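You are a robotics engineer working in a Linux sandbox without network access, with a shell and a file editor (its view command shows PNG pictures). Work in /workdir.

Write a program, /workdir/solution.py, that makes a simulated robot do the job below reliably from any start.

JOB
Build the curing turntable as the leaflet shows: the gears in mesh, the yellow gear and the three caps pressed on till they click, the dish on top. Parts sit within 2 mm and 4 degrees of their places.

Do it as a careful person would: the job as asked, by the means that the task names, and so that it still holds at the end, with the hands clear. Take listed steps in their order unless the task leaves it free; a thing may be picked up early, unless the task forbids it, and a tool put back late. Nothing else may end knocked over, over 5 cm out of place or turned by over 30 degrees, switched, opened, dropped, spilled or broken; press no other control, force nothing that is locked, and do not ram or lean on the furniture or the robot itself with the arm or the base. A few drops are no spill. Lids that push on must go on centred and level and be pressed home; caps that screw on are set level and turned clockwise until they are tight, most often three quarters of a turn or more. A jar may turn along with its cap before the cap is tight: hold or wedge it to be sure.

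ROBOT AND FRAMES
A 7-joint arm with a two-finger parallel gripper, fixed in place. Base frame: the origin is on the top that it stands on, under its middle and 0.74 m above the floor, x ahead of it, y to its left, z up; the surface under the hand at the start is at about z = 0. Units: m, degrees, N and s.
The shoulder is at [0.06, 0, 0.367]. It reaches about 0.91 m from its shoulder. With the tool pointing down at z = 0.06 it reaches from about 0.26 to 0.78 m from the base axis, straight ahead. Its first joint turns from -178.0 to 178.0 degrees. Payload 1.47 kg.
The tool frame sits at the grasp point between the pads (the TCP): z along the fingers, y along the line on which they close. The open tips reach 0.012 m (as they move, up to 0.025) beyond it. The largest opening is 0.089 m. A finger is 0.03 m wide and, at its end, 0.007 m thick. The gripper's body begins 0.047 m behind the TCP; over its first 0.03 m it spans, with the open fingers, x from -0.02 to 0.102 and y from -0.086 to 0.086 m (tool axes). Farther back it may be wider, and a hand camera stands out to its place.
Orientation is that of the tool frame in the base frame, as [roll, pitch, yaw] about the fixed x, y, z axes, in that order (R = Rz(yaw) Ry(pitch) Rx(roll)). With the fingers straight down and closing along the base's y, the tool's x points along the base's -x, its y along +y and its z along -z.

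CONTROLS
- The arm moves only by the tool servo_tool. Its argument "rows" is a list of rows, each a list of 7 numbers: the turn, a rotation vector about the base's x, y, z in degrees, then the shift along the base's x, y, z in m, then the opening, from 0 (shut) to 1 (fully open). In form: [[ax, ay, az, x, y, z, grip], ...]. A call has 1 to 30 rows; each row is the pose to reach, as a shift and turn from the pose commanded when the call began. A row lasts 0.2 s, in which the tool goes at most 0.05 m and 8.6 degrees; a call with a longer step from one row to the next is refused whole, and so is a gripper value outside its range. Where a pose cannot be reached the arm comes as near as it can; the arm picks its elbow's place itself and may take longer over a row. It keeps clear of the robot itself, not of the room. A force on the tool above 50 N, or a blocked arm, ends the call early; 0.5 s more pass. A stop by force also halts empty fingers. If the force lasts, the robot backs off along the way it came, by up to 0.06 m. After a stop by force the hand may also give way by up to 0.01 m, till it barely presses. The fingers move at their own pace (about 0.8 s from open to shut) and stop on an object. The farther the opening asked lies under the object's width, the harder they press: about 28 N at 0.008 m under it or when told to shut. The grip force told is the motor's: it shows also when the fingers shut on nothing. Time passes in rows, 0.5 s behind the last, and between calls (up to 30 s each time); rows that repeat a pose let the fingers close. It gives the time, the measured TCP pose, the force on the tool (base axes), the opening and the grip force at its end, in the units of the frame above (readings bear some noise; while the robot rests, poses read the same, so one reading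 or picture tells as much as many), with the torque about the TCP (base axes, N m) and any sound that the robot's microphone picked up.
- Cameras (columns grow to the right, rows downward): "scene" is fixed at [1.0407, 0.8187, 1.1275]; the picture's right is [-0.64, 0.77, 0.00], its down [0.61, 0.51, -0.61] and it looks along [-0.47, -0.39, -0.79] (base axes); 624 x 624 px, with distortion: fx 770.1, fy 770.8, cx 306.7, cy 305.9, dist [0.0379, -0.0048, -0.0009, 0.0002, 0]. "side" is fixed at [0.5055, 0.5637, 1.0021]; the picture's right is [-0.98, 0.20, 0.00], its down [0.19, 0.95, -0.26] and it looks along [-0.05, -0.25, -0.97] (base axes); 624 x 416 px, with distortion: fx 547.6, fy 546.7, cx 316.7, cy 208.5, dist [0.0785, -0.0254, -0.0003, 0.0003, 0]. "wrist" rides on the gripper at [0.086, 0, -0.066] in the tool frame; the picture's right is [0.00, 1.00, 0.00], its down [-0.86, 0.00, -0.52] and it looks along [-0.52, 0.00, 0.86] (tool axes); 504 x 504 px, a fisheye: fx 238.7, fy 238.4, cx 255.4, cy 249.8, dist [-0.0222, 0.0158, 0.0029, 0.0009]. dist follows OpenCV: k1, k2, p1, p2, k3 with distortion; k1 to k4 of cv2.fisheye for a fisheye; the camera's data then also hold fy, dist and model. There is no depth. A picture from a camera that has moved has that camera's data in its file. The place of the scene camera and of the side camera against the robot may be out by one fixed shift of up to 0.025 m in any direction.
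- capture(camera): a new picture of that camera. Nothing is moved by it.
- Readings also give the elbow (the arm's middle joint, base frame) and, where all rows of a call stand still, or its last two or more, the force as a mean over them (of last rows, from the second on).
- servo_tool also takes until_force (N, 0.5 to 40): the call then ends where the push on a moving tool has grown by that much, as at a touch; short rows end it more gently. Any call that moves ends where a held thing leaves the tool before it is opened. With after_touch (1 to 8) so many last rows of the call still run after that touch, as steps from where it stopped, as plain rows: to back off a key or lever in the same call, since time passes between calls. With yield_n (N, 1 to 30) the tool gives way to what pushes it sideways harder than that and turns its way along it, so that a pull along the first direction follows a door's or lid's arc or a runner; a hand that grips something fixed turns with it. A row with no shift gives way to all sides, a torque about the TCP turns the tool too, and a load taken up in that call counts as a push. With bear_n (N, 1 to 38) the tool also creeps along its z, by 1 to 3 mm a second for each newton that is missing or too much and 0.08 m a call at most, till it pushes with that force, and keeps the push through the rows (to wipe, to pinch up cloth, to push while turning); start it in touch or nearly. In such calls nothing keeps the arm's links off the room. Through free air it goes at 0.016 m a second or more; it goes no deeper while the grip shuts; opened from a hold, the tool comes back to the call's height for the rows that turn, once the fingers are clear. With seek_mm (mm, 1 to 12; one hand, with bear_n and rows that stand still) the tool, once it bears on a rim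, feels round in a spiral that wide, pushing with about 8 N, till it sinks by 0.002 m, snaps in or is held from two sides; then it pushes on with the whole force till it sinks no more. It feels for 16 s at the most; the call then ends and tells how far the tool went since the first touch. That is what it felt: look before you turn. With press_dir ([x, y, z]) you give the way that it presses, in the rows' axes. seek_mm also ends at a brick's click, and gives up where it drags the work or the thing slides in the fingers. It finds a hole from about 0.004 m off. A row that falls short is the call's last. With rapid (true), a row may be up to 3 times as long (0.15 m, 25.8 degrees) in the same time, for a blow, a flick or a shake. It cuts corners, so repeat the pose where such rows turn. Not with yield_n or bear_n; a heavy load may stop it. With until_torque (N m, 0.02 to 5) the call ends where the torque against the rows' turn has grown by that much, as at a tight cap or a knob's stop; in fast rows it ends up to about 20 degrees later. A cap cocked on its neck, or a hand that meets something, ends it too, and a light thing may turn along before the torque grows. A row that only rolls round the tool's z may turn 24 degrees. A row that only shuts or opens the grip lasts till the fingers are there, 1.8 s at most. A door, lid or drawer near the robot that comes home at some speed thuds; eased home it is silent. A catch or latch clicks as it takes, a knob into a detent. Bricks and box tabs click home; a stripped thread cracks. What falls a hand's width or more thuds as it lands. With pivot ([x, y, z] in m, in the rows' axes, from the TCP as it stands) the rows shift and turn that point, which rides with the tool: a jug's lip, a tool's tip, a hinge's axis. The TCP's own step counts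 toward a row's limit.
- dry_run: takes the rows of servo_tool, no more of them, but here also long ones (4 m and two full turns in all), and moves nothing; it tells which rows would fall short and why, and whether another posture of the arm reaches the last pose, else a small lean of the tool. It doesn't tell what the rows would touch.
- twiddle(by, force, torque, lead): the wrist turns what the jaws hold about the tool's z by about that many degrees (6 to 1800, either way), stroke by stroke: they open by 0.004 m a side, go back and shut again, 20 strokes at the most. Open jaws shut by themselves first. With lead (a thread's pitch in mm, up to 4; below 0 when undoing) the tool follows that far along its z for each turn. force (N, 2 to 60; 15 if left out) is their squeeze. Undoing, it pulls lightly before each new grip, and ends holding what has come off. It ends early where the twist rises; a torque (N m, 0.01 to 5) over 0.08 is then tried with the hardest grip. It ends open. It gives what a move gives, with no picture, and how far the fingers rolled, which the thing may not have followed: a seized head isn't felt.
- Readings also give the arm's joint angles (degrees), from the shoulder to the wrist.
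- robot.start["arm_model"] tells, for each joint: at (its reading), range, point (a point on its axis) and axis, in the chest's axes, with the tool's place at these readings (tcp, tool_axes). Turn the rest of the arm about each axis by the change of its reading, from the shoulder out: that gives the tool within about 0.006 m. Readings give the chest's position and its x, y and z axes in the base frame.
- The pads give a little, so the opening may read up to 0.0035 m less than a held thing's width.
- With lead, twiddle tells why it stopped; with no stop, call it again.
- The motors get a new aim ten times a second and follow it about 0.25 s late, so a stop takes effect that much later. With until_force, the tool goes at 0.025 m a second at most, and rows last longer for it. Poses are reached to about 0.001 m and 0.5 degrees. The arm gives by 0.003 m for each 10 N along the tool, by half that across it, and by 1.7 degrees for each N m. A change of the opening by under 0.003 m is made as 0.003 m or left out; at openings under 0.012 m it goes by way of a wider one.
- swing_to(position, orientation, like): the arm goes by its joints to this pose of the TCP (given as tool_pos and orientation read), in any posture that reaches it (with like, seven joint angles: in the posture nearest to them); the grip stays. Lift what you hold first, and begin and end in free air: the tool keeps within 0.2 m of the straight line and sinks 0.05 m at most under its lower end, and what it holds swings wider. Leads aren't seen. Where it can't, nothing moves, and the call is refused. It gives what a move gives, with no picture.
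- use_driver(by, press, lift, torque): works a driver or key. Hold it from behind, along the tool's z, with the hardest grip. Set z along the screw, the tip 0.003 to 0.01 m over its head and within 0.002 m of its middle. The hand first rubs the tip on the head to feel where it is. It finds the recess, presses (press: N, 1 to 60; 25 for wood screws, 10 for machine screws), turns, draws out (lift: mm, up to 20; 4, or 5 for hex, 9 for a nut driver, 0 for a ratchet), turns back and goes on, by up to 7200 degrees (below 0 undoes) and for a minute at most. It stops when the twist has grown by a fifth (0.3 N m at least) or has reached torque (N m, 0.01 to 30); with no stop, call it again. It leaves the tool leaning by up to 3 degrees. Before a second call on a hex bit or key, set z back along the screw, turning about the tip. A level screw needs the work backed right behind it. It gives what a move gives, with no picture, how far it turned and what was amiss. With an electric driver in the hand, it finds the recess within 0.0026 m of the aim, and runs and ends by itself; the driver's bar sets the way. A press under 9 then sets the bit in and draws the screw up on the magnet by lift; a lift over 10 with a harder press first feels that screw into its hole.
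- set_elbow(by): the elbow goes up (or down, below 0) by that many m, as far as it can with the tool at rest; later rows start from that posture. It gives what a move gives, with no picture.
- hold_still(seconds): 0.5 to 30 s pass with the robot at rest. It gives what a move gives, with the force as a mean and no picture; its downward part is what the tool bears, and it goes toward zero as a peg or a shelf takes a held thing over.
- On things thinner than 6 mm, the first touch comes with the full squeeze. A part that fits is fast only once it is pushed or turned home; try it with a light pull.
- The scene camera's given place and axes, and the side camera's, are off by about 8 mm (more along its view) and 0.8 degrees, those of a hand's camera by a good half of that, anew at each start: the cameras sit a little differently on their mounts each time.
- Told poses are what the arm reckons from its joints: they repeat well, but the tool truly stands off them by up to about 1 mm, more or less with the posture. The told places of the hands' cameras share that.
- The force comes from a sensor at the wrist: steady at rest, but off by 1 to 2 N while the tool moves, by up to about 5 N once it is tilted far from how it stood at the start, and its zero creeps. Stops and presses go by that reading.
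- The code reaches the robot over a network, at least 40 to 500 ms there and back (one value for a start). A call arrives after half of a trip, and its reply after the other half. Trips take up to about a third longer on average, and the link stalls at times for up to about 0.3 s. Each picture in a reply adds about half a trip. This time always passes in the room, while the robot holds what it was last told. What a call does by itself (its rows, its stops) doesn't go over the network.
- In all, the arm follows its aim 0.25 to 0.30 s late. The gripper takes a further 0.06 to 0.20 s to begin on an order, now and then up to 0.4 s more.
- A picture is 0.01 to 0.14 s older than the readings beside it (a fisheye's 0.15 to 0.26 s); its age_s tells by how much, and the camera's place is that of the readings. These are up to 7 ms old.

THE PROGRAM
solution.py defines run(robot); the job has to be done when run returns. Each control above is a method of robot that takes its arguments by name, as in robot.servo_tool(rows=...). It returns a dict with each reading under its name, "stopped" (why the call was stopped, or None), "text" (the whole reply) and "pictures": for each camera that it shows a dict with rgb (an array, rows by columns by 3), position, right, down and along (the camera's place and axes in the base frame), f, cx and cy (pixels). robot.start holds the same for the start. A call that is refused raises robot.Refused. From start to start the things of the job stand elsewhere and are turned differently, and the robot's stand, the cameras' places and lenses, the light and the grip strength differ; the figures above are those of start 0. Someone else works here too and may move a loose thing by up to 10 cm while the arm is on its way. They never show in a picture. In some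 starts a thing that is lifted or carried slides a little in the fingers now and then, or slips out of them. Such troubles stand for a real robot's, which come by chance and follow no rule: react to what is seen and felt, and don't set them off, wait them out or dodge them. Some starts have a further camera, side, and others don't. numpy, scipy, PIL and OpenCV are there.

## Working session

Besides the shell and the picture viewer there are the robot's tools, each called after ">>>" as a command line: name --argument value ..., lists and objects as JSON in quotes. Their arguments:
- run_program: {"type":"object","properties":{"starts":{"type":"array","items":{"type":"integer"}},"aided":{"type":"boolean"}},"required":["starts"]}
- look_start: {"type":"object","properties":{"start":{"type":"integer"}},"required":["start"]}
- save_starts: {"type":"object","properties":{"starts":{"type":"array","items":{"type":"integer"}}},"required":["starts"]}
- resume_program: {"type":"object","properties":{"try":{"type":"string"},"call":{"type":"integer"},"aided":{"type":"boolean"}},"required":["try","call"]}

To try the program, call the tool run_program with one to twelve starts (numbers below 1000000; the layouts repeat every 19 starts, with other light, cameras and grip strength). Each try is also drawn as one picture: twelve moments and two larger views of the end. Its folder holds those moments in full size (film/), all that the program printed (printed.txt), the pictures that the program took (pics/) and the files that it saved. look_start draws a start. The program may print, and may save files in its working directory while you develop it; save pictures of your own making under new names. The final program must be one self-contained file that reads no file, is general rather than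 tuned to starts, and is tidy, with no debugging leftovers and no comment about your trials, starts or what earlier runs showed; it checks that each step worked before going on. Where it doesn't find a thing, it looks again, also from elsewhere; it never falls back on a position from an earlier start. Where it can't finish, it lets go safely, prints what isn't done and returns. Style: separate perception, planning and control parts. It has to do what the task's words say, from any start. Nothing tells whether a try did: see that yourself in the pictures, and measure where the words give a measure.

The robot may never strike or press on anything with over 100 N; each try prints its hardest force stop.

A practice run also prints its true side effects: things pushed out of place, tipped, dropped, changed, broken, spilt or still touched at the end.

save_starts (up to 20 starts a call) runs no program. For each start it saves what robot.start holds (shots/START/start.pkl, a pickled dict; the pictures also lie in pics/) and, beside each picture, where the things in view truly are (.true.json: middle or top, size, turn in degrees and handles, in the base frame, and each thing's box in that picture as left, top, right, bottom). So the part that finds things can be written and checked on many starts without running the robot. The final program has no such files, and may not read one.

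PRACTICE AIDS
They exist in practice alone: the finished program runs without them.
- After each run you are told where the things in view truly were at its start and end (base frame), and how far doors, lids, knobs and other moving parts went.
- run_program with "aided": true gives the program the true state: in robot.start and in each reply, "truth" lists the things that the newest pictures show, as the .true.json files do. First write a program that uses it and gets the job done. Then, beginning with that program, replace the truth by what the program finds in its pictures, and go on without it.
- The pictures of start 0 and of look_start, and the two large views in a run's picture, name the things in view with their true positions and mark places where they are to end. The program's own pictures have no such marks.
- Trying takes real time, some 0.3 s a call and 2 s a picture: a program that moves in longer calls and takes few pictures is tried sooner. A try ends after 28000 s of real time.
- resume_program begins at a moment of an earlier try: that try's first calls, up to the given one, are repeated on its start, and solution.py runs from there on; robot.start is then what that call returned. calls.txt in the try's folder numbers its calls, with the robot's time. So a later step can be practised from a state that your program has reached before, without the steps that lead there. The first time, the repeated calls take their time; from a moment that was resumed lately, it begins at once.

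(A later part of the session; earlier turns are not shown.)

```bash
cd /workdir && cat src/50_job.py
```

```text
# =============================================================================
# Control: the job
# =============================================================================

class Builder:
    """Carries out the leaflet's steps, checks each of them and starts one anew if it did not work."""

    TROUBLES, REPEATS = 30, 6
    HIGH = 190.0
    PRESS = 44.0
    TOLERANCE = 1.4
    SHIFTS = ((0, 0), (0, 0), (1.3, 0), (-1.3, 0), (0, 1.3), (0, -1.3))
    TWISTS = (0, 1 / 6, -1 / 6, 1 / 3, -1 / 3, 1 / 2)

    def __init__(self, robot):
        self.arm, self.mount, self.bench = Arm(robot), Mount(), Bench()
        self.scene_camera = told_camera(robot.start["pictures"]["scene"])
        self.hold = None
        self.clicked = set()
        self.tries = Counter()

    @property
    def pending(self):
        return [slot for slot in STEPS if slot not in self.bench.built or (slot.clicks and slot not in self.clicked)]

    def build(self):
        self.find_base()
        troubles = []
        while True:
            try:
                if troubles:
                    self.recover()
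                else:
                    self.survey()
                while self.pending:
                    self.install(self.pending[0])
                return
            except Failure as trouble:
                troubles.append(f"{(self.pending or STEPS[-1:])[0].shape.name}: {trouble}")
                print(troubles[-1])
                if len(troubles) == self.TROUBLES or troubles[-self.REPEATS:] == self.REPEATS * troubles[-1:]:
                    raise

    # ---- Looking ----

    def look(self, pose=None):
        if pose is not None:
            self.arm.travel(pose)
        return View(self.arm.picture(), self.mount, self.arm.width)

    def find_base(self):
        """Find the board from high up, then the base on it, and calibrate the camera on the base."""
        eye, sight = self.scene_camera[:3, 3], self.scene_camera[:3, 2]
        centre = within_reach(eye - sight * eye[2] / sight[2], 340, 560)
        for turns in ((-12, 12), (-25, 0, 25), (-45, -20, 20, 45)):
            places = [SHOULDER + apply(spin(turn), centre - SHOULDER) for turn in turns]
            views = [self.look(viewpoint(place, LOOKOUT_HEIGHT)) for place in places]
            if self.bench.find_board(views, centre):
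                for rough in self.bench.spot_base(views)[:2]:
                    if self.bench.calibrate([self.look(pose) for pose in base_viewpoints(rough.middle)], rough.middle):
                        return
        raise Failure("the base was not found")

    def locate_base(self):
        """Look at the base anew from three sides, and from higher up if it is not seen there.  Gives the close views."""
        bench = self.bench
        for _ in range(2):
            views = [self.look(pose) for pose in close_viewpoints(bench.base.middle, self.HIGH, (-90, 0, 90))]
            if bench.track_base(views) or not bench.refind_base([self.look(pose) for pose in board_viewpoints(bench.board)]):
                break
        return views

    def survey(self, views=()):
        """Find all loose parts, from more places if some are missing."""
        bench, views = self.bench, list(views)
        for aside in (0, 90, -90):
            views += [self.look(pose) for pose in board_viewpoints(bench.board, aside)]
            bench.track_board(views)
            if bench.find_loose(views):
                break
        else:
            bench.ruled_out.clear()
        self.arm.free_height = max(TRAVEL_HEIGHT, bench.top + 50)

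    def inspect(self, part):
        """Find a loose part's exact pose, from more sides if it is not seen clearly."""
        bench, height, views = self.bench, self.arm.free_height, []
        for turns in ((-55, 55), (110, 0, -110)):
            views += [self.look(pose) for pose in close_viewpoints(part.middle, height, turns)]
            support = bench.examine(views, part)
            if support > 0.9:
                break
        if support < 0.65:
            bench.ruled_out.append(part)
            raise Failure("it is not where it was seen")
        if part.shape is CAP and not bench.orient(views, part):
            bench.orient([self.look(end_viewpoint(part, height))], part)

    def measure_hold(self):
        """See how the part sits in the fingers.  Gives the view, and the held part as a part of the scene."""
        self.check_grip()
        view = self.look()
        support, part = find_in_hand(view, self.hold, self.bench.parts)
        if support < 0.6 * part.shape.clear:
            raise Failure("it is not seen well in the fingers")
        self.hold.pose = inv(view.tool) @ part.pose
        return view, part

    # ---- Taking and leaving parts ----

    def check_grip(self):
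        if self.arm.width < self.hold.width / 2:
            raise Failure("it slipped out of the fingers")

    def fetch(self, shape):
        """Get a part into a hold from which it can be built in, setting it down in between if need be."""
        bench = self.bench
        for part in bench.strays():
            self.take(part)
            if part.shape is shape and self.hold.ready and not bench.strays():
                return
            self.set_down()
        parts = [part for part in bench.loose if part.shape is shape]
        if not parts:
            raise Failure("it was not found")
        part = min(parts, key=lambda part: (bench.visits(part.middle, 10), level_gap(part.middle, bench.base.middle)))
        for _ in range(5):
            self.take(part)
            if self.hold.ready:
                return
            part = self.set_down()
        raise Failure("it could not be set upright")

    def take(self, part):
        arm, bench = self.arm, self.bench
        self.inspect(part)
        bench.visited.append(part.middle)
        plan = plan_grasp(bench, part)
        if plan is None:
            raise Failure("there is no room to take it")
        tool, hold = plan
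        arm.travel(tool @ frame(-APPROACH * UP), hold.opening)
        flat = tilt_of(part.pose) < 0.1
        if fit([self.look()], {part: [1.5, 1.5, 0, 0, 0, 2] if flat else [0.7, 0.7, 0.7, 1, 1, 2]},
               bench.parts) < 0.4 * part.shape.clear:
            raise Failure("it has been moved")
        if not arm.move(part.pose @ inv(hold.pose), step=3, until_force=6):
            arm.move(tool @ frame(-APPROACH * UP))
            raise Failure("the fingers met something beside it")
        arm.grip(0)
        if abs(arm.width - hold.width + 0.7) > (3.5 if hold.width > 30 else 2.5):
            arm.grip(hold.opening)
            raise Failure("the fingers missed it")
        self.hold = hold
        bench.loose.remove(part)
        bench.handled.add(part.shape)
        view = self.look()
        fit([view], {part: [1.5, 1.5, 0.1, 0.3, 0.3, 3] if flat else [1, 1, 0.7, 1.5, 1.5, 3]}, bench.parts)
        hold.pose = inv(view.tool) @ part.pose

    def carry(self, goal):
        """Take the held part to above the goal."""
        path = plan_carry(self.bench, self.hold, self.arm.aim, goal)
        self.arm.run(path + (path or [self.arm.aim])[-1:])

    def set_down(self):
        """Leave the held part on a free spot of the board.  Gives it as a loose part."""
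        arm, hold = self.arm, self.hold
        goal = plan_set_down(self.bench, hold, arm.aim)
        if goal is None:
            raise Failure("there is no room to set it down")
        self.carry(goal)
        arm.lower(goal, 1.5)
        part = Part(hold.shape, frame((*(arm.pose @ hold.pose @ frame(hold.shape.height / 2 * UP))[:2, 3], BOARD_TOP)))
        self.bench.loose.append(part)
        self.release()
        return part

    def release(self):
        self.arm.grip(self.hold.opening)
        self.hold = None
        self.arm.go(self.arm.aim @ frame(-APPROACH * UP), step=8, rest=0)

    # ---- Building in ----

    def install(self, slot):
        if slot not in self.bench.built:
            self.fetch(slot.shape)
            self.insert(slot)
            self.verify(slot)
        if slot.clicks and slot not in self.clicked:
            self.press(slot)

    def hover(self, slot):
        """Bring the held part over its slot and look at both.  Gives the tool pose at which it would be seated."""
        def planned():
            goal = plan_fitting(self.bench, self.hold, slot, self.arm.aim)
            if goal is None or tilt_of(FLIP @ goal) > 9:
                raise Failure("it can't be fitted as it is held")
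            return goal

        for _ in range(4):
            self.carry(planned())
            view, part = self.measure_hold()
            in_sight = self.bench.ring_unmoved if slot.shape is DISH else self.bench.track_base
            if not in_sight([view], [part]):
                self.locate_base()
                continue
            goal = planned()
            if level_gap(goal[:3, 3], view.tool[:3, 3]) < 8 and np.linalg.norm(turn_between(goal, view.tool)) < 16:
                return goal
        raise Failure("the base is not seen under the hand")

    def insert(self, slot):
        """Lower the held part into its slot.

        Where it stops on the teeth of others, try again a little turned; where it stops higher, a little aside.
        """
        arm, bench, shape = self.arm, self.bench, slot.shape
        shifts, twists = list(self.SHIFTS), list(self.TWISTS)
        while shifts and twists:
            goal = self.hover(slot) @ frame((*shifts[0], 0))
            goal = goal @ self.hold.pose @ spin(360 * twists[0] / max(shape.teeth, 1)) @ inv(self.hold.pose)
            arm.go(lifted(goal, arm.aim[2, 3] - goal[2, 3]), rest=0)
            clicks = arm.clicks
            gap = arm.lower(goal, 6 if slot.clicks else 4)
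            if slot.clicks and arm.clicks > clicks:
                self.clicked.add(slot)
            else:
                self.check_grip()
            if gap < slot.leeway or slot in self.clicked:
                pose = frame(slot.pose(bench.base)[:3, 3], yaw_of(arm.pose @ self.hold.pose) * UP)
                bench.built[slot] = Part(shape, pose, bench.base)
                self.release()
                return
            (twists if shape in (IDLER, RING) and gap < shape.face + 3 else shifts).pop(0)
        raise Failure("it stops short of its seat")

    def verify(self, slot):
        """Look at the part just let go: from all sides, unless it sits on an axle and one view leaves no doubt."""
        bench = self.bench
        tolerance = min(self.TOLERANCE + 0.3 * self.tries[slot], 2.5)
        self.tries[slot] += 1
        self.arm.free_height = max(TRAVEL_HEIGHT, bench.top + 50)
        self.arm.go(lifted(self.arm.aim, max(0.0, bench.top + 45 - self.arm.aim[2, 3])), 60)
        if slot.shape not in (RING, DISH):
            views = [self.look()]
            if bench.track_base(views) and (slot in self.clicked or bench.seated(views, slot, tolerance)):
                return
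        views = self.locate_base()
        if slot not in self.clicked and not bench.seated(views, slot, tolerance):
            del bench.built[slot]
            raise Failure("it does not sit in its place")

    def press(self, slot):
        """Press the part home with the shut finger tips."""
        arm, goal = self.arm, plan_pressing(self.bench, slot)
        if goal is None:
            raise Failure("there is no room to press it")
        arm.travel(lifted(goal, 10), 0)
        arm.grip(0)
        clicks = arm.clicks
        gap = arm.lower(goal, self.PRESS)
        if arm.clicks > clicks or abs(gap) < 0.6:
            self.clicked.add(slot)
        arm.go(lifted(goal, 15), step=5, rest=0)
        if slot not in self.clicked:
            raise Failure("it did not click")

    # ---- After trouble ----

    def free_hand(self):
        """Set down what the hand still holds, and raise it."""
        arm = self.arm
        arm.move(arm.aim)
        if self.hold is not None and arm.width > self.hold.width / 2:
            self.set_down()
        self.hold = None
        arm.free_height = self.HIGH
        arm.rise(self.HIGH)
        arm.grip(60)

    def recover(self):
        """Free the hand and see anew where everything is."""
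        self.free_hand()
        bench, views = self.bench, self.locate_base()
        self.survey(views)
        unseated = [slot for slot, part in bench.built.items()
                    if not (slot in self.clicked or bench.covered(part) or bench.seated(views, slot))]
        for slot in unseated:
            del bench.built[slot]
        if unseated:
            self.survey(views)
        for slot in self.pending[:1]:
            bench.adopt(views, slot.shape, self.TOLERANCE)


def run(robot):
    builder = Builder(robot)
    try:
        builder.build()
        print("The turntable is built.")
    except (Failure, robot.Refused) as trouble:
        print(f"Stopped ({trouble}).  Not done: {', '.join(slot.shape.name for slot in builder.pending)}.")
    with suppress(Failure, robot.Refused):
        builder.free_hand()
```

```bash
cd /workdir && cat src/20_perception.py src/22_search.py
```

```text
# =============================================================================
# Perception: cameras and model fitting
# =============================================================================

def told_camera(picture):
    pose = frame(np.array(picture["position"]) * 1000)
    axes = np.column_stack([picture["right"], picture["down"], picture["along"]])
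    pose[:3, :3] = Rotation.from_matrix(axes).as_matrix()
    return pose


class Mount:
    """Where the wrist camera truly sits in the tool frame."""

    def __init__(self):
        self.pose = NOMINAL_MOUNT.copy()


class View:
    """A picture of the wrist camera, with the tool's pose and the fingers' opening at the time."""

    def __init__(self, picture, mount, opening):
        self.rgb = np.asarray(picture["rgb"], np.float32)
        self.lens = picture
        self.mount, self.opening = mount, opening
        self.tool = told_camera(picture) @ inv(NOMINAL_MOUNT)

    @property
    def camera(self):
        return self.tool @ self.mount.pose

    @property
    def eye(self):
        return self.camera[:3, 3]

    def project(self, points):
        """Where the points show in the fisheye picture."""
        x, y, z = np.moveaxis(apply(inv(self.camera), points), -1, 0)
        r = np.hypot(x, y) + 1e-9
        angle = np.arctan2(r, z)
        gain = angle * np.polyval([*self.lens["dist"][3::-1], 1], angle ** 2) / r
        return np.stack([self.lens["cx"] + self.lens["f"] * gain * x, self.lens["cy"] + self.lens["fy"] * gain * y], -1)

    def sample(self, pixels, image=None, method=cv2.INTER_LINEAR):
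        """Colours at a two-dimensional array of pixel places."""
        return cv2.remap(self.rgb if image is None else image, pixels.astype(np.float32), None, method,
                         borderMode=cv2.BORDER_REPLICATE)

    def sees(self, points, margin=6):
        """Which points lie in the picture and are not behind the hand."""
        pixels = self.project(points)
        size = np.array(self.rgb.shape[1::-1])
        seen = np.all((pixels > margin) & (pixels < size - margin), axis=-1)
        seen &= np.linalg.norm(pixels - size / 2, axis=-1) < 0.54 * size[0] - margin
        fingers = hand_boxes(self.opening)[2:] + [[-0.5, -0.5, 0], [0.5, 0.5, 0.5]]
        for box in [*fingers, ((-30, -62, -90), (34, 62, -46))]:
            seen[seen] = ~behind(self.tool, box, points[seen], self.eye)
        return seen

    def depths(self, parts):
        """For each pixel, how far the nearest of these parts is; they are taken a little too large."""
        depths = np.full(self.rgb.shape[:2], 1e4, np.float32)
        for part in parts:
            points = part.points
            columns, rows = np.clip(self.project(points).round().astype(int), 0, np.array(depths.shape[::-1]) - 1).T
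            np.minimum.at(depths, (rows, columns), np.linalg.norm(points - self.eye, axis=1))
        return cv2.erode(depths, cv2.getStructuringElement(cv2.MORPH_ELLIPSE, (5, 5)))


def behind(pose, box, points, eye):
    """Which points a box (low corner, high corner, in the pose's axes) hides from the eye."""
    to_local = inv(pose)
    eye = apply(to_local, eye)
    slopes = 1 / (apply(to_local, points) - eye + 1e-9)
    a, b = (box[0] - eye) * slopes, (box[1] - eye) * slopes
    enter, leave = np.minimum(a, b).max(-1), np.maximum(a, b).min(-1)
    return (enter < leave) & (enter < 1) & (leave > 0)


def blocked(part, points, eye, beyond=False, step=0.6):
    """Which sight lines from the eye to the points (or on beyond them) meet the part."""
    to_local = inv(part.pose)
    points, eye = apply(to_local, points), apply(to_local, eye)
    shape = part.shape
    rays = unit(points - eye)
    size = np.hypot(shape.radius, shape.height / 2)
    offset = shape.height / 2 * UP - eye
    nearest = rays @ offset
    chord = np.sqrt(np.maximum(size ** 2 - offset @ offset + nearest ** 2, 0))
    end = nearest + chord
    if not beyond:
        end = np.minimum(end, np.linalg.norm(points - eye, axis=1) - 0.4)
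    near = (chord > 0) & (end > nearest - chord)
    hit = np.zeros(len(points), bool)
    if near.any():
        depths = end[near, None] - np.arange(0, (end - nearest + chord)[near].max(), step)
        hit[near] = shape.solid((eye + depths[..., None] * rays[near, None]).astype(np.float32)).any(1)
    return hit


def visible_edges(part, view, others):
    """The part's edges that this view shows, in the part's own frame."""
    eye = view.eye
    rows = part.shape.edges(apply(inv(part.pose), eye))
    rows = rows[view.sees(apply(part.pose, rows[:, :3]))]
    points = apply(part.pose, rows[:, :3])
    across = np.cross(rows[:, 3:6] @ part.pose[:3, :3].T, unit(points - eye))
    keep = np.linalg.norm(across, axis=1) > 0.3
    across = unit(across)
    tested = np.isin(rows[:, 9], (OUTLINE, BRIGHT))
    sides = [[blocked(part, (points + gap * side * across)[tested], eye, beyond=True) for side in (1, -1)]
             for gap in (0.35, 0.9)]
    free = np.zeros(len(rows), bool)
    free[tested] = (sides[0][0] != sides[0][1]) & (sides[1][0] == sides[0][0]) & (sides[1][1] == sides[0][1])
    rows[free, 9] = OUTLINE
    outline = rows[:, 9] == OUTLINE
    keep &= free | ~outline
    nudged = points + 0.5 * unit(eye - points)
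    keep[~outline] &= ~(blocked(part, (nudged + 0.15 * across)[~outline], eye)
                        & blocked(part, (nudged - 0.15 * across)[~outline], eye))
    for other in others:
        if other is not part:
            for side in (1, -1):
                keep[keep] = ~blocked(other, (points + 0.6 * side * across)[keep], eye, step=1.2)
    return rows[keep]


def find_edges(view, part, rows, window):
    """Search across each edge.  Gives the pixels found, their normals and their contrast."""
    points = apply(part.pose, rows[:, :3])
    pixels = view.project(points)
    tangents = unit(view.project(apply(part.pose, rows[:, :3] + 0.1 * rows[:, 3:6])) - pixels)
    normals = tangents[:, ::-1] * [1, -1]
    outward = view.project(apply(part.pose, rows[:, :3] + 0.1 * rows[:, 6:9])) - pixels
    normals *= np.where((outward * normals).sum(1) < 0, -1, 1)[:, None]
    offsets = np.arange(-window - 1.5, window + 1.51, 0.25)
    lines = pixels[:, None] + offsets[:, None] * normals[:, None]
    profile = sum(view.sample(lines + shift * tangents[:, None], method=cv2.INTER_CUBIC)
                  for shift in (-0.6, 0, 0.6)) / 3
    slope = 4 * ndimage.gaussian_filter1d(profile, 2.0, axis=1, order=1)
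    kind = rows[:, 9:10]
    contrast = np.where(kind == BRIGHT, -slope.mean(-1),
                        np.where(kind == DARK, slope.mean(-1), np.sqrt((slope ** 2).mean(-1))))
    peak = (contrast[:, 1:-1] >= contrast[:, :-2]) & (contrast[:, 1:-1] > contrast[:, 2:])
    peak &= np.abs(offsets[1:-1]) <= window + 0.01
    merit = np.where(peak, np.sqrt(np.maximum(contrast[:, 1:-1], 0)), 0) * np.exp(-0.5 * (offsets[1:-1] / window) ** 2)
    index, best = np.arange(len(rows)), merit.argmax(1)
    before, top, after = (contrast[index, best + k] for k in range(3))
    fine = np.clip(0.5 * (before - after) / np.minimum(before - 2 * top + after, -1e-6), -1, 1)
    found = pixels + (offsets[best + 1] + 0.25 * fine)[:, None] * normals
    shade = np.clip(130 / (profile[index, best + 1].mean(-1) + 10), 1, 3)
    return found, normals, np.where(merit[index, best] > 0, shade * top, 0)


def fit(views, free, others=(), windows=(4, 2.5, 1.5, 1.5), mount_slack=None):
    """Move parts until their edges lie on those in the views.

    free maps each part to the shifts and turns (six standard deviations, in its
    pivot frame) that it may make; the others only hide edges.  With
    mount_slack the camera's mount is fitted as well.  Gives the support: the
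    share of the free parts' edges that the views bear out.
    """
    parts = list(free)
    scene = parts + [other for other in others if other not in free]
    slack = np.concatenate([np.array(free[part], float) for part in parts] + [mount_slack or np.zeros(6)])
    prior = 1 / np.maximum(slack, 1e-5) ** 2
    total = np.zeros(len(slack))
    for round_, window in enumerate(windows):
        if round_ % 2 == 0:
            edges = [(view, part, visible_edges(part, view, scene)) for view in views for part in parts]
        matches = [(view, part, rows, *find_edges(view, part, rows, window)) for view, part, rows in edges if len(rows)]
        for _ in range(3):
            normal_matrix, gradient = np.diag(prior), -prior * total
            borne_out, expected = 0.0, 10.0
            for view, part, rows, found, normals, contrast in matches:
                jacobian, miss = edge_equations(view, part, parts, apply(part.pose, rows[:, :3]), found, normals)
                sure = rows[:, 10] * np.clip((contrast - 1.5) / 5, 0, 1)
                weight = sure / (1 + (miss / max(0.4, window / 3)) ** 2) / 0.8 ** 2
                normal_matrix += jacobian.T @ (weight[:, None] * jacobian)
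                gradient += jacobian.T @ (weight * miss)
                borne_out += (sure * (np.abs(miss) < 0.8)).sum()
                expected += rows[:, 10].sum()
            change = np.linalg.solve(normal_matrix, gradient)
            total += change
            for part, share in zip(parts, change.reshape(-1, 6)):
                part.pose = part.pose @ part.pivot @ frame(share[:3], share[3:]) @ inv(part.pivot)
            if mount_slack:
                views[0].mount.pose = views[0].mount.pose @ frame(change[-6:-3], change[-3:])
    return float(borne_out / expected)


def edge_equations(view, part, parts, points, found, normals):
    """How far each edge misses, and how that changes with the poses of the parts and of the mount."""
    pixels = view.project(points)
    slope = np.stack([((view.project(points + 0.01 * axis) - pixels) * normals).sum(1) / 0.01 for axis in np.eye(3)], 1)

    def effect(pivot):
        own = slope @ pivot[:3, :3]
        return np.hstack([own, np.radians(np.cross(apply(inv(pivot), points), own))])

    columns = [effect(mover.pose @ mover.pivot) if mover in (part, part.carrier) else np.zeros((len(points), 6))
               for mover in parts]
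    return np.hstack([*columns, -effect(view.camera)]), ((found - pixels) * normals).sum(1)


# =============================================================================
# Perception: searching the bench
# =============================================================================

def likeness(rgb, colour):
    """How much each pixel looks like the colour."""
    red, green, blue = np.moveaxis(np.log(rgb + 10), -1, 0)
    if colour == "yellow":
        return np.clip((2 * green - blue - red - 0.25) / 0.35, 0, 1)
    if colour == "orange":
        return np.clip((red - green - 0.33) / 0.2, 0, 1)
    if colour == "blue":
        return np.clip((blue - red - 0.3) / 0.25, 0, 1)
    if colour == "grey":
        return np.clip((blue - red) / 0.3, -1, 0.3)
    if colour == "white":
        return -np.log(300 * np.exp(-np.minimum(red, blue)) - 1) / 1.4      # the camera squeezes the highlights
    return -(np.maximum(red, blue) + np.abs(red - blue)) / 0.9


def colouring(view, depths, shape, points):
    """How much a two-dimensional array of points stands out in the shape's colour, and which of them the view shows."""
    pixels = view.project(points)
    seen = view.sees(points) & (np.linalg.norm(points - view.eye, axis=-1) < view.sample(pixels, depths, cv2.INTER_NEAREST))
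    values = view.sample(pixels, likeness(view.rgb, shape.colour))
    return np.maximum(values - (np.percentile(values[seen], shape.patch.dull) if seen.any() else 0), 0), seen


def search(views, shape, centre, reach, levels, screens=(), limit=6):
    """Places where the views agree that a patch of the shape's colour and outline lies.

    The views are laid flat on a plane through the part, for each level that it
    might stand on; what the screens hide is left out.  Gives (score, Part) pairs, the best first.
    """
    cell = shape.patch.cell
    steps = np.arange(-reach, reach + cell, cell)
    grid = np.stack([*np.meshgrid(centre[0] + steps, centre[1] + steps), np.zeros((len(steps),) * 2)], -1)
    depths = [view.depths(screens) for view in views]
    scores, poses = [], []
    for level in levels:
        plane = grid + (level + shape.patch.height) * UP
        plans = []
        for view, depth in zip(views, depths):
            plan, seen = colouring(view, depth, shape, plane)
            plans.append((ndimage.grey_closing(plan, shape.patch.hole), seen.astype(np.float32)))
        for yaw in shape.patch.yaws:
            inside, around = shape.patch.kernels(yaw)
            each = np.sort([patch_score(plan, seen, inside, around) for plan, seen in plans], axis=0)
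            count = np.isfinite(each).sum(0)
            middle = [np.take_along_axis(each, index[None], 0)[0] for index in ((count - 1) // 2, count // 2)]
            scores.append(np.where(count >= 2, 0.7 * middle[0] + 0.3 * middle[1], 0))
            poses.append(frame(level * UP, yaw * UP))
    best, which = np.max(scores, axis=0), np.argmax(scores, axis=0)
    found = []
    while len(found) < limit and best.max() > 0.15:
        index = np.unravel_index(best.argmax(), best.shape)
        found.append((float(best[index]), Part(shape, frame(grid[index]) @ poses[which[index]])))
        best[np.linalg.norm(grid - grid[index], axis=-1) < max(1.4 * shape.radius, 21)] = 0
    return found


def patch_score(plan, seen, inside, around):
    """By how much a patch stands out from all that is round it; infinite where it is out of sight."""
    def mean(values, kernel):
        return cv2.filter2D(values, -1, kernel / kernel.sum(), borderType=cv2.BORDER_CONSTANT)

    share_in, share_around = mean(seen, inside), mean(seen, around)
    level, square = (mean(seen * plan ** power, around) / np.maximum(share_around, 0.1) for power in (1, 2))
    score = mean(seen * plan, inside) / np.maximum(share_in, 0.1) - level - np.sqrt(np.maximum(square - level ** 2, 0))
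    return np.where((share_in > 0.75) & (share_around > 0.6), score, np.inf)


def search_space(views, shape, centre, reach, screens):
    """Poses, at any height and tilt, at which a large part fills the space that the views show in its colour."""
    cell = 5.0
    pad = int(np.hypot(shape.radius, shape.height / 2) / cell) + 1
    size = np.array([2 * int(reach / cell) + 1] * 2 + [24])
    corner = np.r_[centre[:2] - cell * (size[:2] // 2), 0]
    grid = corner + cell * (np.moveaxis(np.indices(size + 2 * pad), 0, -1) - pad)
    sheet = grid.reshape(len(grid), -1, 3)
    each = np.sort([np.where(seen, np.minimum(values, 0.5), np.inf) for values, seen
                    in (colouring(view, view.depths(screens), shape, sheet) for view in views)], axis=0)
    count = np.isfinite(each).sum(0)
    space = np.where(count >= 2, np.take_along_axis(each, count[None] // 4, 0)[0], 0).reshape(grid.shape[:3])
    space[grid[..., 2] < 0] = -1
    points = skin(shape)[np.random.default_rng(0).choice(len(skin(shape)), 200)]
    found = []
    for tilt in range(0, 90, 12):
        for way in np.linspace(0, 360, int(30 * np.sin(np.radians(tilt))) + 1, endpoint=False):
            pose = spin(way) @ frame(turn=(tilt, 0, 0)) @ frame(-shape.height / 2 * UP)
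            scores = sum(space[tuple(map(slice, first, first + size))]
                         for first in np.round(apply(pose, points) / cell).astype(int) + pad)
            index = np.unravel_index(scores.argmax(), size)
            found.append((scores.max(), frame(corner + cell * np.array(index)) @ pose))
    return [pose for _, pose in sorted(found, key=lambda pair: -pair[0])[:6]]
```

```bash
cd /workdir && cat src/24_bench.py
```

```text
# =============================================================================
# Perception: what lies where
# =============================================================================

WIDE = (14, 10, 7, 5, 4, 3, 2, 1.5, 1.5)
MEDIUM = (6, 4, 3, 2, 1.5, 1.5)
LOOSE = (4, 4, 4, 15, 15, 10)
LEAST_SCORE = 0.35
DECK_TOP = BOARD_TOP + BASE.deck


def phases(shape):
    """Turns to start from, one of which brings the teeth near to their true places."""
    return np.array([0, 120, -120]) / shape.teeth if shape.teeth else [0.0]


def stances(shape):
    """The ways in which a loose part may lie, the likeliest first: lists of (turn, slack, handicap)."""
    if shape is CAP:
        leans = [(0, 360, [4, 4, 4, 0, 0, 10], 0.0), (90, 30, [4, 4, 4, 0, 15, 0], 0.0), (40, 60, LOOSE, 0.1)]
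    elif isinstance(shape, Gear):
        leans = [(0, 360, LOOSE, 0.0), (24, 60, LOOSE, 0.0), (180, 360, LOOSE, 0.03),
                 (90, 30, LOOSE, 0.03), (139, 45, LOOSE, 0.03), (50, 45, LOOSE, 0.03)]
    else:
        leans = [(0, 360, LOOSE, 0.0)]
    for tilt, spacing, slack, handicap in leans:
        yield [(spin(way) @ frame(turn=(tilt, 0, 0)), slack, handicap) for way in range(0, 360, spacing)]


def best_fit(views, shape, trials, others=(), pivot=None, windows=MEDIUM):
    """Fit a part from several starts, given as (pose, slack, handicap).  Gives the best: support, part."""
    results = []
    for pose, slack, handicap in trials:
        part = Part(shape, pose, pivot=pivot)
        results.append((fit(views, {part: slack}, others, windows) - handicap, part))
    return max(results, key=lambda result: result[0])


def phased(shape, pose, slack, handicap=0.0):
    """Starts for best_fit with the teeth in all their phases."""
    return [(pose @ spin(phase), slack, handicap + 0.02 * bool(phase)) for phase in phases(shape)]


def fit_anyhow(views, shape, centre, reach, others):
    """Find a large part near a place, however it lies or leans: support, part."""
    trials = [(pose, LOOSE, 0.0) for pose in search_space(views, shape, centre, reach, others)]
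    part = best_fit(views, shape, trials, others, windows=WIDE)[1]
    return best_fit(views, shape, phased(shape, part.pose, LOOSE), others)


def find_in_hand(view, hold, others):
    """The held part as the view shows it, also if it has slid or turned in the fingers: support, part.

    One view hardly tells a small part's distance, so it is taken to slide along the fingers rather than across.
    """
    def starts(pose, slack, handicap):
        return phased(shape, pose, slack, handicap) if shape is RING else [(pose, slack, handicap)]

    shape, pivot = hold.shape, hold.pivot(view.tool)
    firm = [2, 1, 3, 2, 3, 3] if shape in (RING, DISH) else [0.1, 0.4, 2, 0.5, 1, 1.5]
    loose = [*firm[:4], 6, firm[5]]
    support, part = best_fit([view], shape, starts(view.tool @ hold.pose, firm, 0.0), others, pivot)
    slides = [(pivot @ frame(drop * UP, (0, tilt, 0)) @ inv(pivot) @ part.pose, loose, 0.0)
              for drop, tilt in product((0, 5), range(-30, 31, 12))]
    slid = best_fit([view], shape, slides, others, pivot, WIDE[2:])[1]
    better, slid = best_fit([view], shape, starts(slid.pose, loose, 0.08), others, pivot)
    moved = tilt_of(inv(part.pose) @ slid.pose) > 6 or np.linalg.norm(part.middle - slid.middle) > 2.5
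    return (better, slid) if moved and better > support else (support, part)


def bore_up(views, cap, others):
    """Whether the cap's open end is its fitted top; None if the views show neither end."""
    votes = []
    for view, (height, side) in product(views, ((CAP.height, 1), (0.0, -1))):
        middle = apply(cap.pose, height * UP)
        if side * cap.pose[:3, 2] @ unit(view.eye - middle) > 0.45:
            rings = [radius * along(np.arange(0.0, 360, 30)) + height * UP for radius in (1.0, (CAP.bore + CAP.radius) / 2)]
            points = apply(cap.pose, np.array(rings))
            if view.sees(points).all() and not any(blocked(other, middle[None], view.eye)[0] for other in others):
                centre, rim = np.median(view.sample(view.project(points)).mean(-1), axis=1)
                votes.append((centre < 0.78 * rim) == (side > 0))
    return bool(np.mean(votes) > 0.5) if votes else None


class Bench:
    """The board, the base, the parts built into it and the parts still loose."""

    def __init__(self):
        self.board = self.base = None
        self.built = {}
        self.loose = []
        self.ruled_out = []
        self.handled = set()
        self.visited = []

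    @property
    def parts(self):
        return [self.base, *self.built.values(), *self.loose]

    @property
    def top(self):
        return max(part.points[:, 2].max() for part in self.parts)

    def besides(self, part):
        return [other for other in self.parts if other is not part]

    def visits(self, place, reach):
        """How often the hand has tried to take a part near this place."""
        return sum(level_gap(place, other) < reach for other in self.visited)

    def off_board(self, points):
        """How far outside the board's outline the points lie; negative inside."""
        return (np.abs(apply(inv(self.board.pose), points)[..., :2]) - BOARD.half).max(-1)

    def off_base(self, points):
        return np.abs(apply(inv(self.base.pose), points)[..., :2]).max(-1) - BASE.half

    def ground(self, points):
        return np.where(self.off_board(points) < 0, BOARD_TOP, 0.0)

    def strays(self):
        """The loose parts that lie on the base or lean on it, the highest first."""
        parts = [part for part in self.loose if self.off_base(part.points).min() < 3
                 and part.middle[2] > BOARD_TOP + part.shape.height / 2 + 10]
        return sorted(parts, key=lambda part: -part.middle[2])

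    # ---- The board and the base ----

    def find_board(self, views, centre):
        found = search(views, BOARD, centre, 550, [0.0], limit=1)
        self.board = found[0][1] if found else None
        return self.board is not None

    def track_board(self, views):
        fit(views, {self.board: [8, 8, 0, 0, 0, 2]}, [self.base], (10, 7, 5, 3, 2, 2))

    def spot_base(self, views):
        """Rough places for the base on the board, the likeliest first."""
        found = search(views, BASE, self.board.middle, 330, [BOARD_TOP])
        return [part for _, part in found if self.off_board(part.middle) < 0]

    def calibrate(self, views, centre):
        """Find the base and the camera's mount together, from close views all round the base."""
        mount, results = views[0].mount, []
        for _, rough in search(views, BASE, centre, 200, [BOARD_TOP], limit=1):
            for quarter in range(4):
                mount.pose = NOMINAL_MOUNT.copy()
                base = Part(BASE, rough.pose @ spin(90 * quarter))
                fit(views, {base: [10, 10, 0, 0, 0, 10]}, (), (22, 18, 14, 14, 10, 10, 7, 7), [5, 5, 5, 0, 0, 0])
                support = fit(views, {base: [3, 3, 0, 0, 0, 3]}, (), WIDE[2:], [4, 4, 4, 0.6, 0.6, 0.6])
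                results.append((support, base, mount.pose))
        support, base, pose = max(results, key=lambda result: result[0], default=(0, None, None))
        mount.pose = pose if support > 0.62 else NOMINAL_MOUNT.copy()
        self.base = base if support > 0.62 else None
        return self.base is not None

    def track_base(self, views, held=(), starts=()):
        """Bring the base and what is built into it up to date, also trying it at these further poses.

        Tells whether it was seen well; if not, all stays as it was.
        """
        known = {part: part.local for part in (self.base, *self.built.values())}
        free = {part: [0.1, 0.1, 0.1, 0.1, 0.1, 0.3 if held else 2] for slot, part in self.built.items()
                if slot.shape not in (RING, DISH)}
        hiding = [*self.parts, *held]
        best = (0.5, known)
        for start in (None, *starts):
            if start is not None:
                self.base.pose = start
                fit(views, {self.base: [10, 10, 0, 0, 0, 10]}, hiding, (18, 14, 10, 7))
            support = fit(views, {self.base: [3, 3, 0, 0, 0, 3], **free}, hiding, MEDIUM)
            best = max(best, (support, {part: part.local for part in known}), key=lambda result: result[0])
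            for part, local in known.items():
                part.local = local
        for part, local in best[1].items():
            part.local = local
        return best[1] is not known

    def ring_unmoved(self, views, held):
        """Whether the ring is seen where it was; under the dish little else of the base shows."""
        ring = self.built[STEPS[-2]]
        support, seen = best_fit(views, RING, [(ring.pose, [2, 2, 0, 0, 0, 0], 0.0)], [*self.besides(ring), *held])
        return support > 0.8 * RING.clear and level_gap(seen.middle, ring.middle) < 3

    def refind_base(self, views):
        """Look for the base all over the board, after it has been moved."""
        starts = [rough.pose @ spin(90 * quarter) for rough in self.spot_base(views)[:2] for quarter in range(4)]
        return self.track_base(views, starts=starts)

    def covered(self, part):
        return any(other.middle[2] > part.middle[2] + 8 and level_gap(other.middle, part.middle) < other.shape.radius - 3
                   for other in self.besides(part) if other.shape is not RING)

    def seated(self, views, slot, tolerance=2.5):
        """Whether a built part is seen to sit in its slot; if so, its pose is brought up to date."""
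        part, seat = self.built[slot], slot.pose(self.base)
        slack = [3, 3, 4, 4, 4, 3] if slot.shape in (RING, DISH) else [0.3, 0.3, 4, 0.5, 0.5, 3]
        start = seat @ spin(yaw_of(part.local))
        support, seen = best_fit(views, slot.shape, phased(slot.shape, start, slack), self.besides(part))
        offset = seen.middle - apply(seat, slot.shape.height / 2 * UP)
        if (support < 0.7 * slot.shape.clear or abs(offset[2]) > slot.leeway or np.hypot(*offset[:2]) > tolerance
                or tilt_of(seen.pose) > 3):
            return False
        part.pose = frame(seat[:3, 3] + offset * [1, 1, 0], yaw_of(seen.pose) * UP)
        return True

    def adopt(self, views, shape, tolerance):
        """Count a loose part of this shape as built in if it has fallen into a slot of its own."""
        for slot, part in product(STEPS, self.strays()):
            seat = slot.pose(self.base)
            if slot.shape is part.shape is shape and slot not in self.built and level_gap(part.middle, seat[:3, 3]) < 6:
                self.loose.remove(part)
                self.built[slot] = Part(shape, seat, self.base)
                if not self.seated(views, slot, tolerance):
                    del self.built[slot]
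                    self.loose.append(part)

    # ---- Loose parts ----

    def find_loose(self, views):
        """Find all parts that are not built in yet.  Tells whether none is missing."""
        self.loose, complete = [], True
        for shape in (RING, DISH, DRIVE, IDLER, CAP):
            wanted = sum(slot.shape is shape and slot not in self.built for slot in STEPS)
            for part in self.candidates(views, shape)[:wanted] if wanted else ():
                if shape in (RING, DISH):
                    fit(views, {part: [5, 5, 0, 0, 0, 0]}, self.parts, (4, 3, 2))
                self.loose.append(part)
                wanted -= 1
            complete &= not wanted
        return complete

    def candidates(self, views, shape):
        """Likely places of loose parts of this shape, the best first.

        They lie on the bench or on the board; one that the hand has had may also lie on the base or lean on it.
        """
        found = [(score, part) for level, side in ((0.0, 1), (BOARD_TOP, -1))
                 for score, part in search(views, shape, self.board.middle, 480, [level], self.parts)
                 if self.off_base(part.middle) > 0 and side * self.off_board(part.middle) > -5]
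        if shape in self.handled and shape not in (RING, DISH):
            levels = DECK_TOP + np.array([0.0, 10, 19])
            found += [(score, part) for score, part in search(views, shape, self.base.middle, 130, levels, self.parts)
                      if self.off_base(part.middle) < 3]
        parts = []
        for score, part in sorted(found, key=lambda pair: -pair[0]):
            taken = [other for other in (*parts, *self.built.values(), *self.ruled_out) if other.shape is shape]
            taken += [other for other in self.loose if other.shape.colour == shape.colour]
            if score > LEAST_SCORE and all(level_gap(other.middle, part.middle) > other.shape.radius + 3 for other in taken):
                parts.append(part)
        if not parts and shape in self.handled and shape in (RING, DISH):
            support, part = fit_anyhow(views, shape, self.base.middle, BASE.radius + shape.radius, self.parts)
            return [part] if support > 0.65 * shape.clear else []
        return parts

    def examine(self, views, part):
        """Find a loose part's exact pose in close views.  Gives the support, as a share of a clear sight's."""
        shape, others = part.shape, self.besides(part)
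        levels = np.unique(np.maximum(part.middle[2] - shape.height / 2 + np.array([-8, 0, 8]), 0))
        near = [rough for _, rough in search(views, shape, part.middle, shape.radius + 45, levels, others)
                if level_gap(rough.middle, part.middle) < 20]
        best = best_fit(views, shape, [(part.pose, LOOSE, 0.03)], others) if tilt_of(part.pose) > 1 else (0.0, None)
        for rough, turns in product(near[:1], stances(shape)):
            trials = [trial for turn, slack, handicap in turns
                      for trial in phased(shape, self.rested(shape, rough.middle, turn), slack, handicap)]
            windows = WIDE if shape in (RING, DISH) else MEDIUM
            best = max(best, best_fit(views, shape, trials, others, windows=windows), key=lambda result: result[0])
            if best[0] > shape.clear:
                break
        if best[0] < shape.clear and shape in (RING, DISH):
            best = max(best, fit_anyhow(views, shape, part.middle, 25, others), key=lambda result: result[0])
        if best[0] > 0.65 * shape.clear:
            part.pose = best[1].pose
            self.settle(views, part)
        return best[0] / shape.clear

    def rested(self, shape, middle, turn):
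        """The pose of a part so turned, with its bulk at this place; raised if it would reach into what is under it."""
        bulk = apply(turn, skin(shape).mean(0)) * [1, 1, 0] + turn[2, 2] * shape.height / 2 * UP
        pose = frame(middle - bulk) @ turn
        level = DECK_TOP if self.off_base(middle) < 0 else self.ground(middle)
        return lifted(pose, max(0.0, level - apply(pose, skin(shape))[:, 2].min()))

    def settle(self, views, part):
        """A part that stands nearly level, and nearly on the bench, the board or the base, does so exactly."""
        foot = part.pose[2, 3]
        level = min((0.0, BOARD_TOP, DECK_TOP), key=lambda height: abs(height - foot))
        if tilt_of(part.pose) < (20 if part.shape is CAP else 4) and abs(level - foot) < 3:
            part.pose = frame((*part.middle[:2], level), yaw_of(part.pose) * UP)
            fit(views, {part: [2, 2, 0, 0, 0, 3]}, self.besides(part), (2.5, 1.5))

    def orient(self, views, cap):
        """Turn a fitted cap over if its bore shows at the other end.  Tells whether an end was seen."""
        wrong = bore_up(views, cap, self.besides(cap))
        if wrong:
            cap.pose = cap.pose @ frame(CAP.height * UP) @ FLIP
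        return wrong is not None
```

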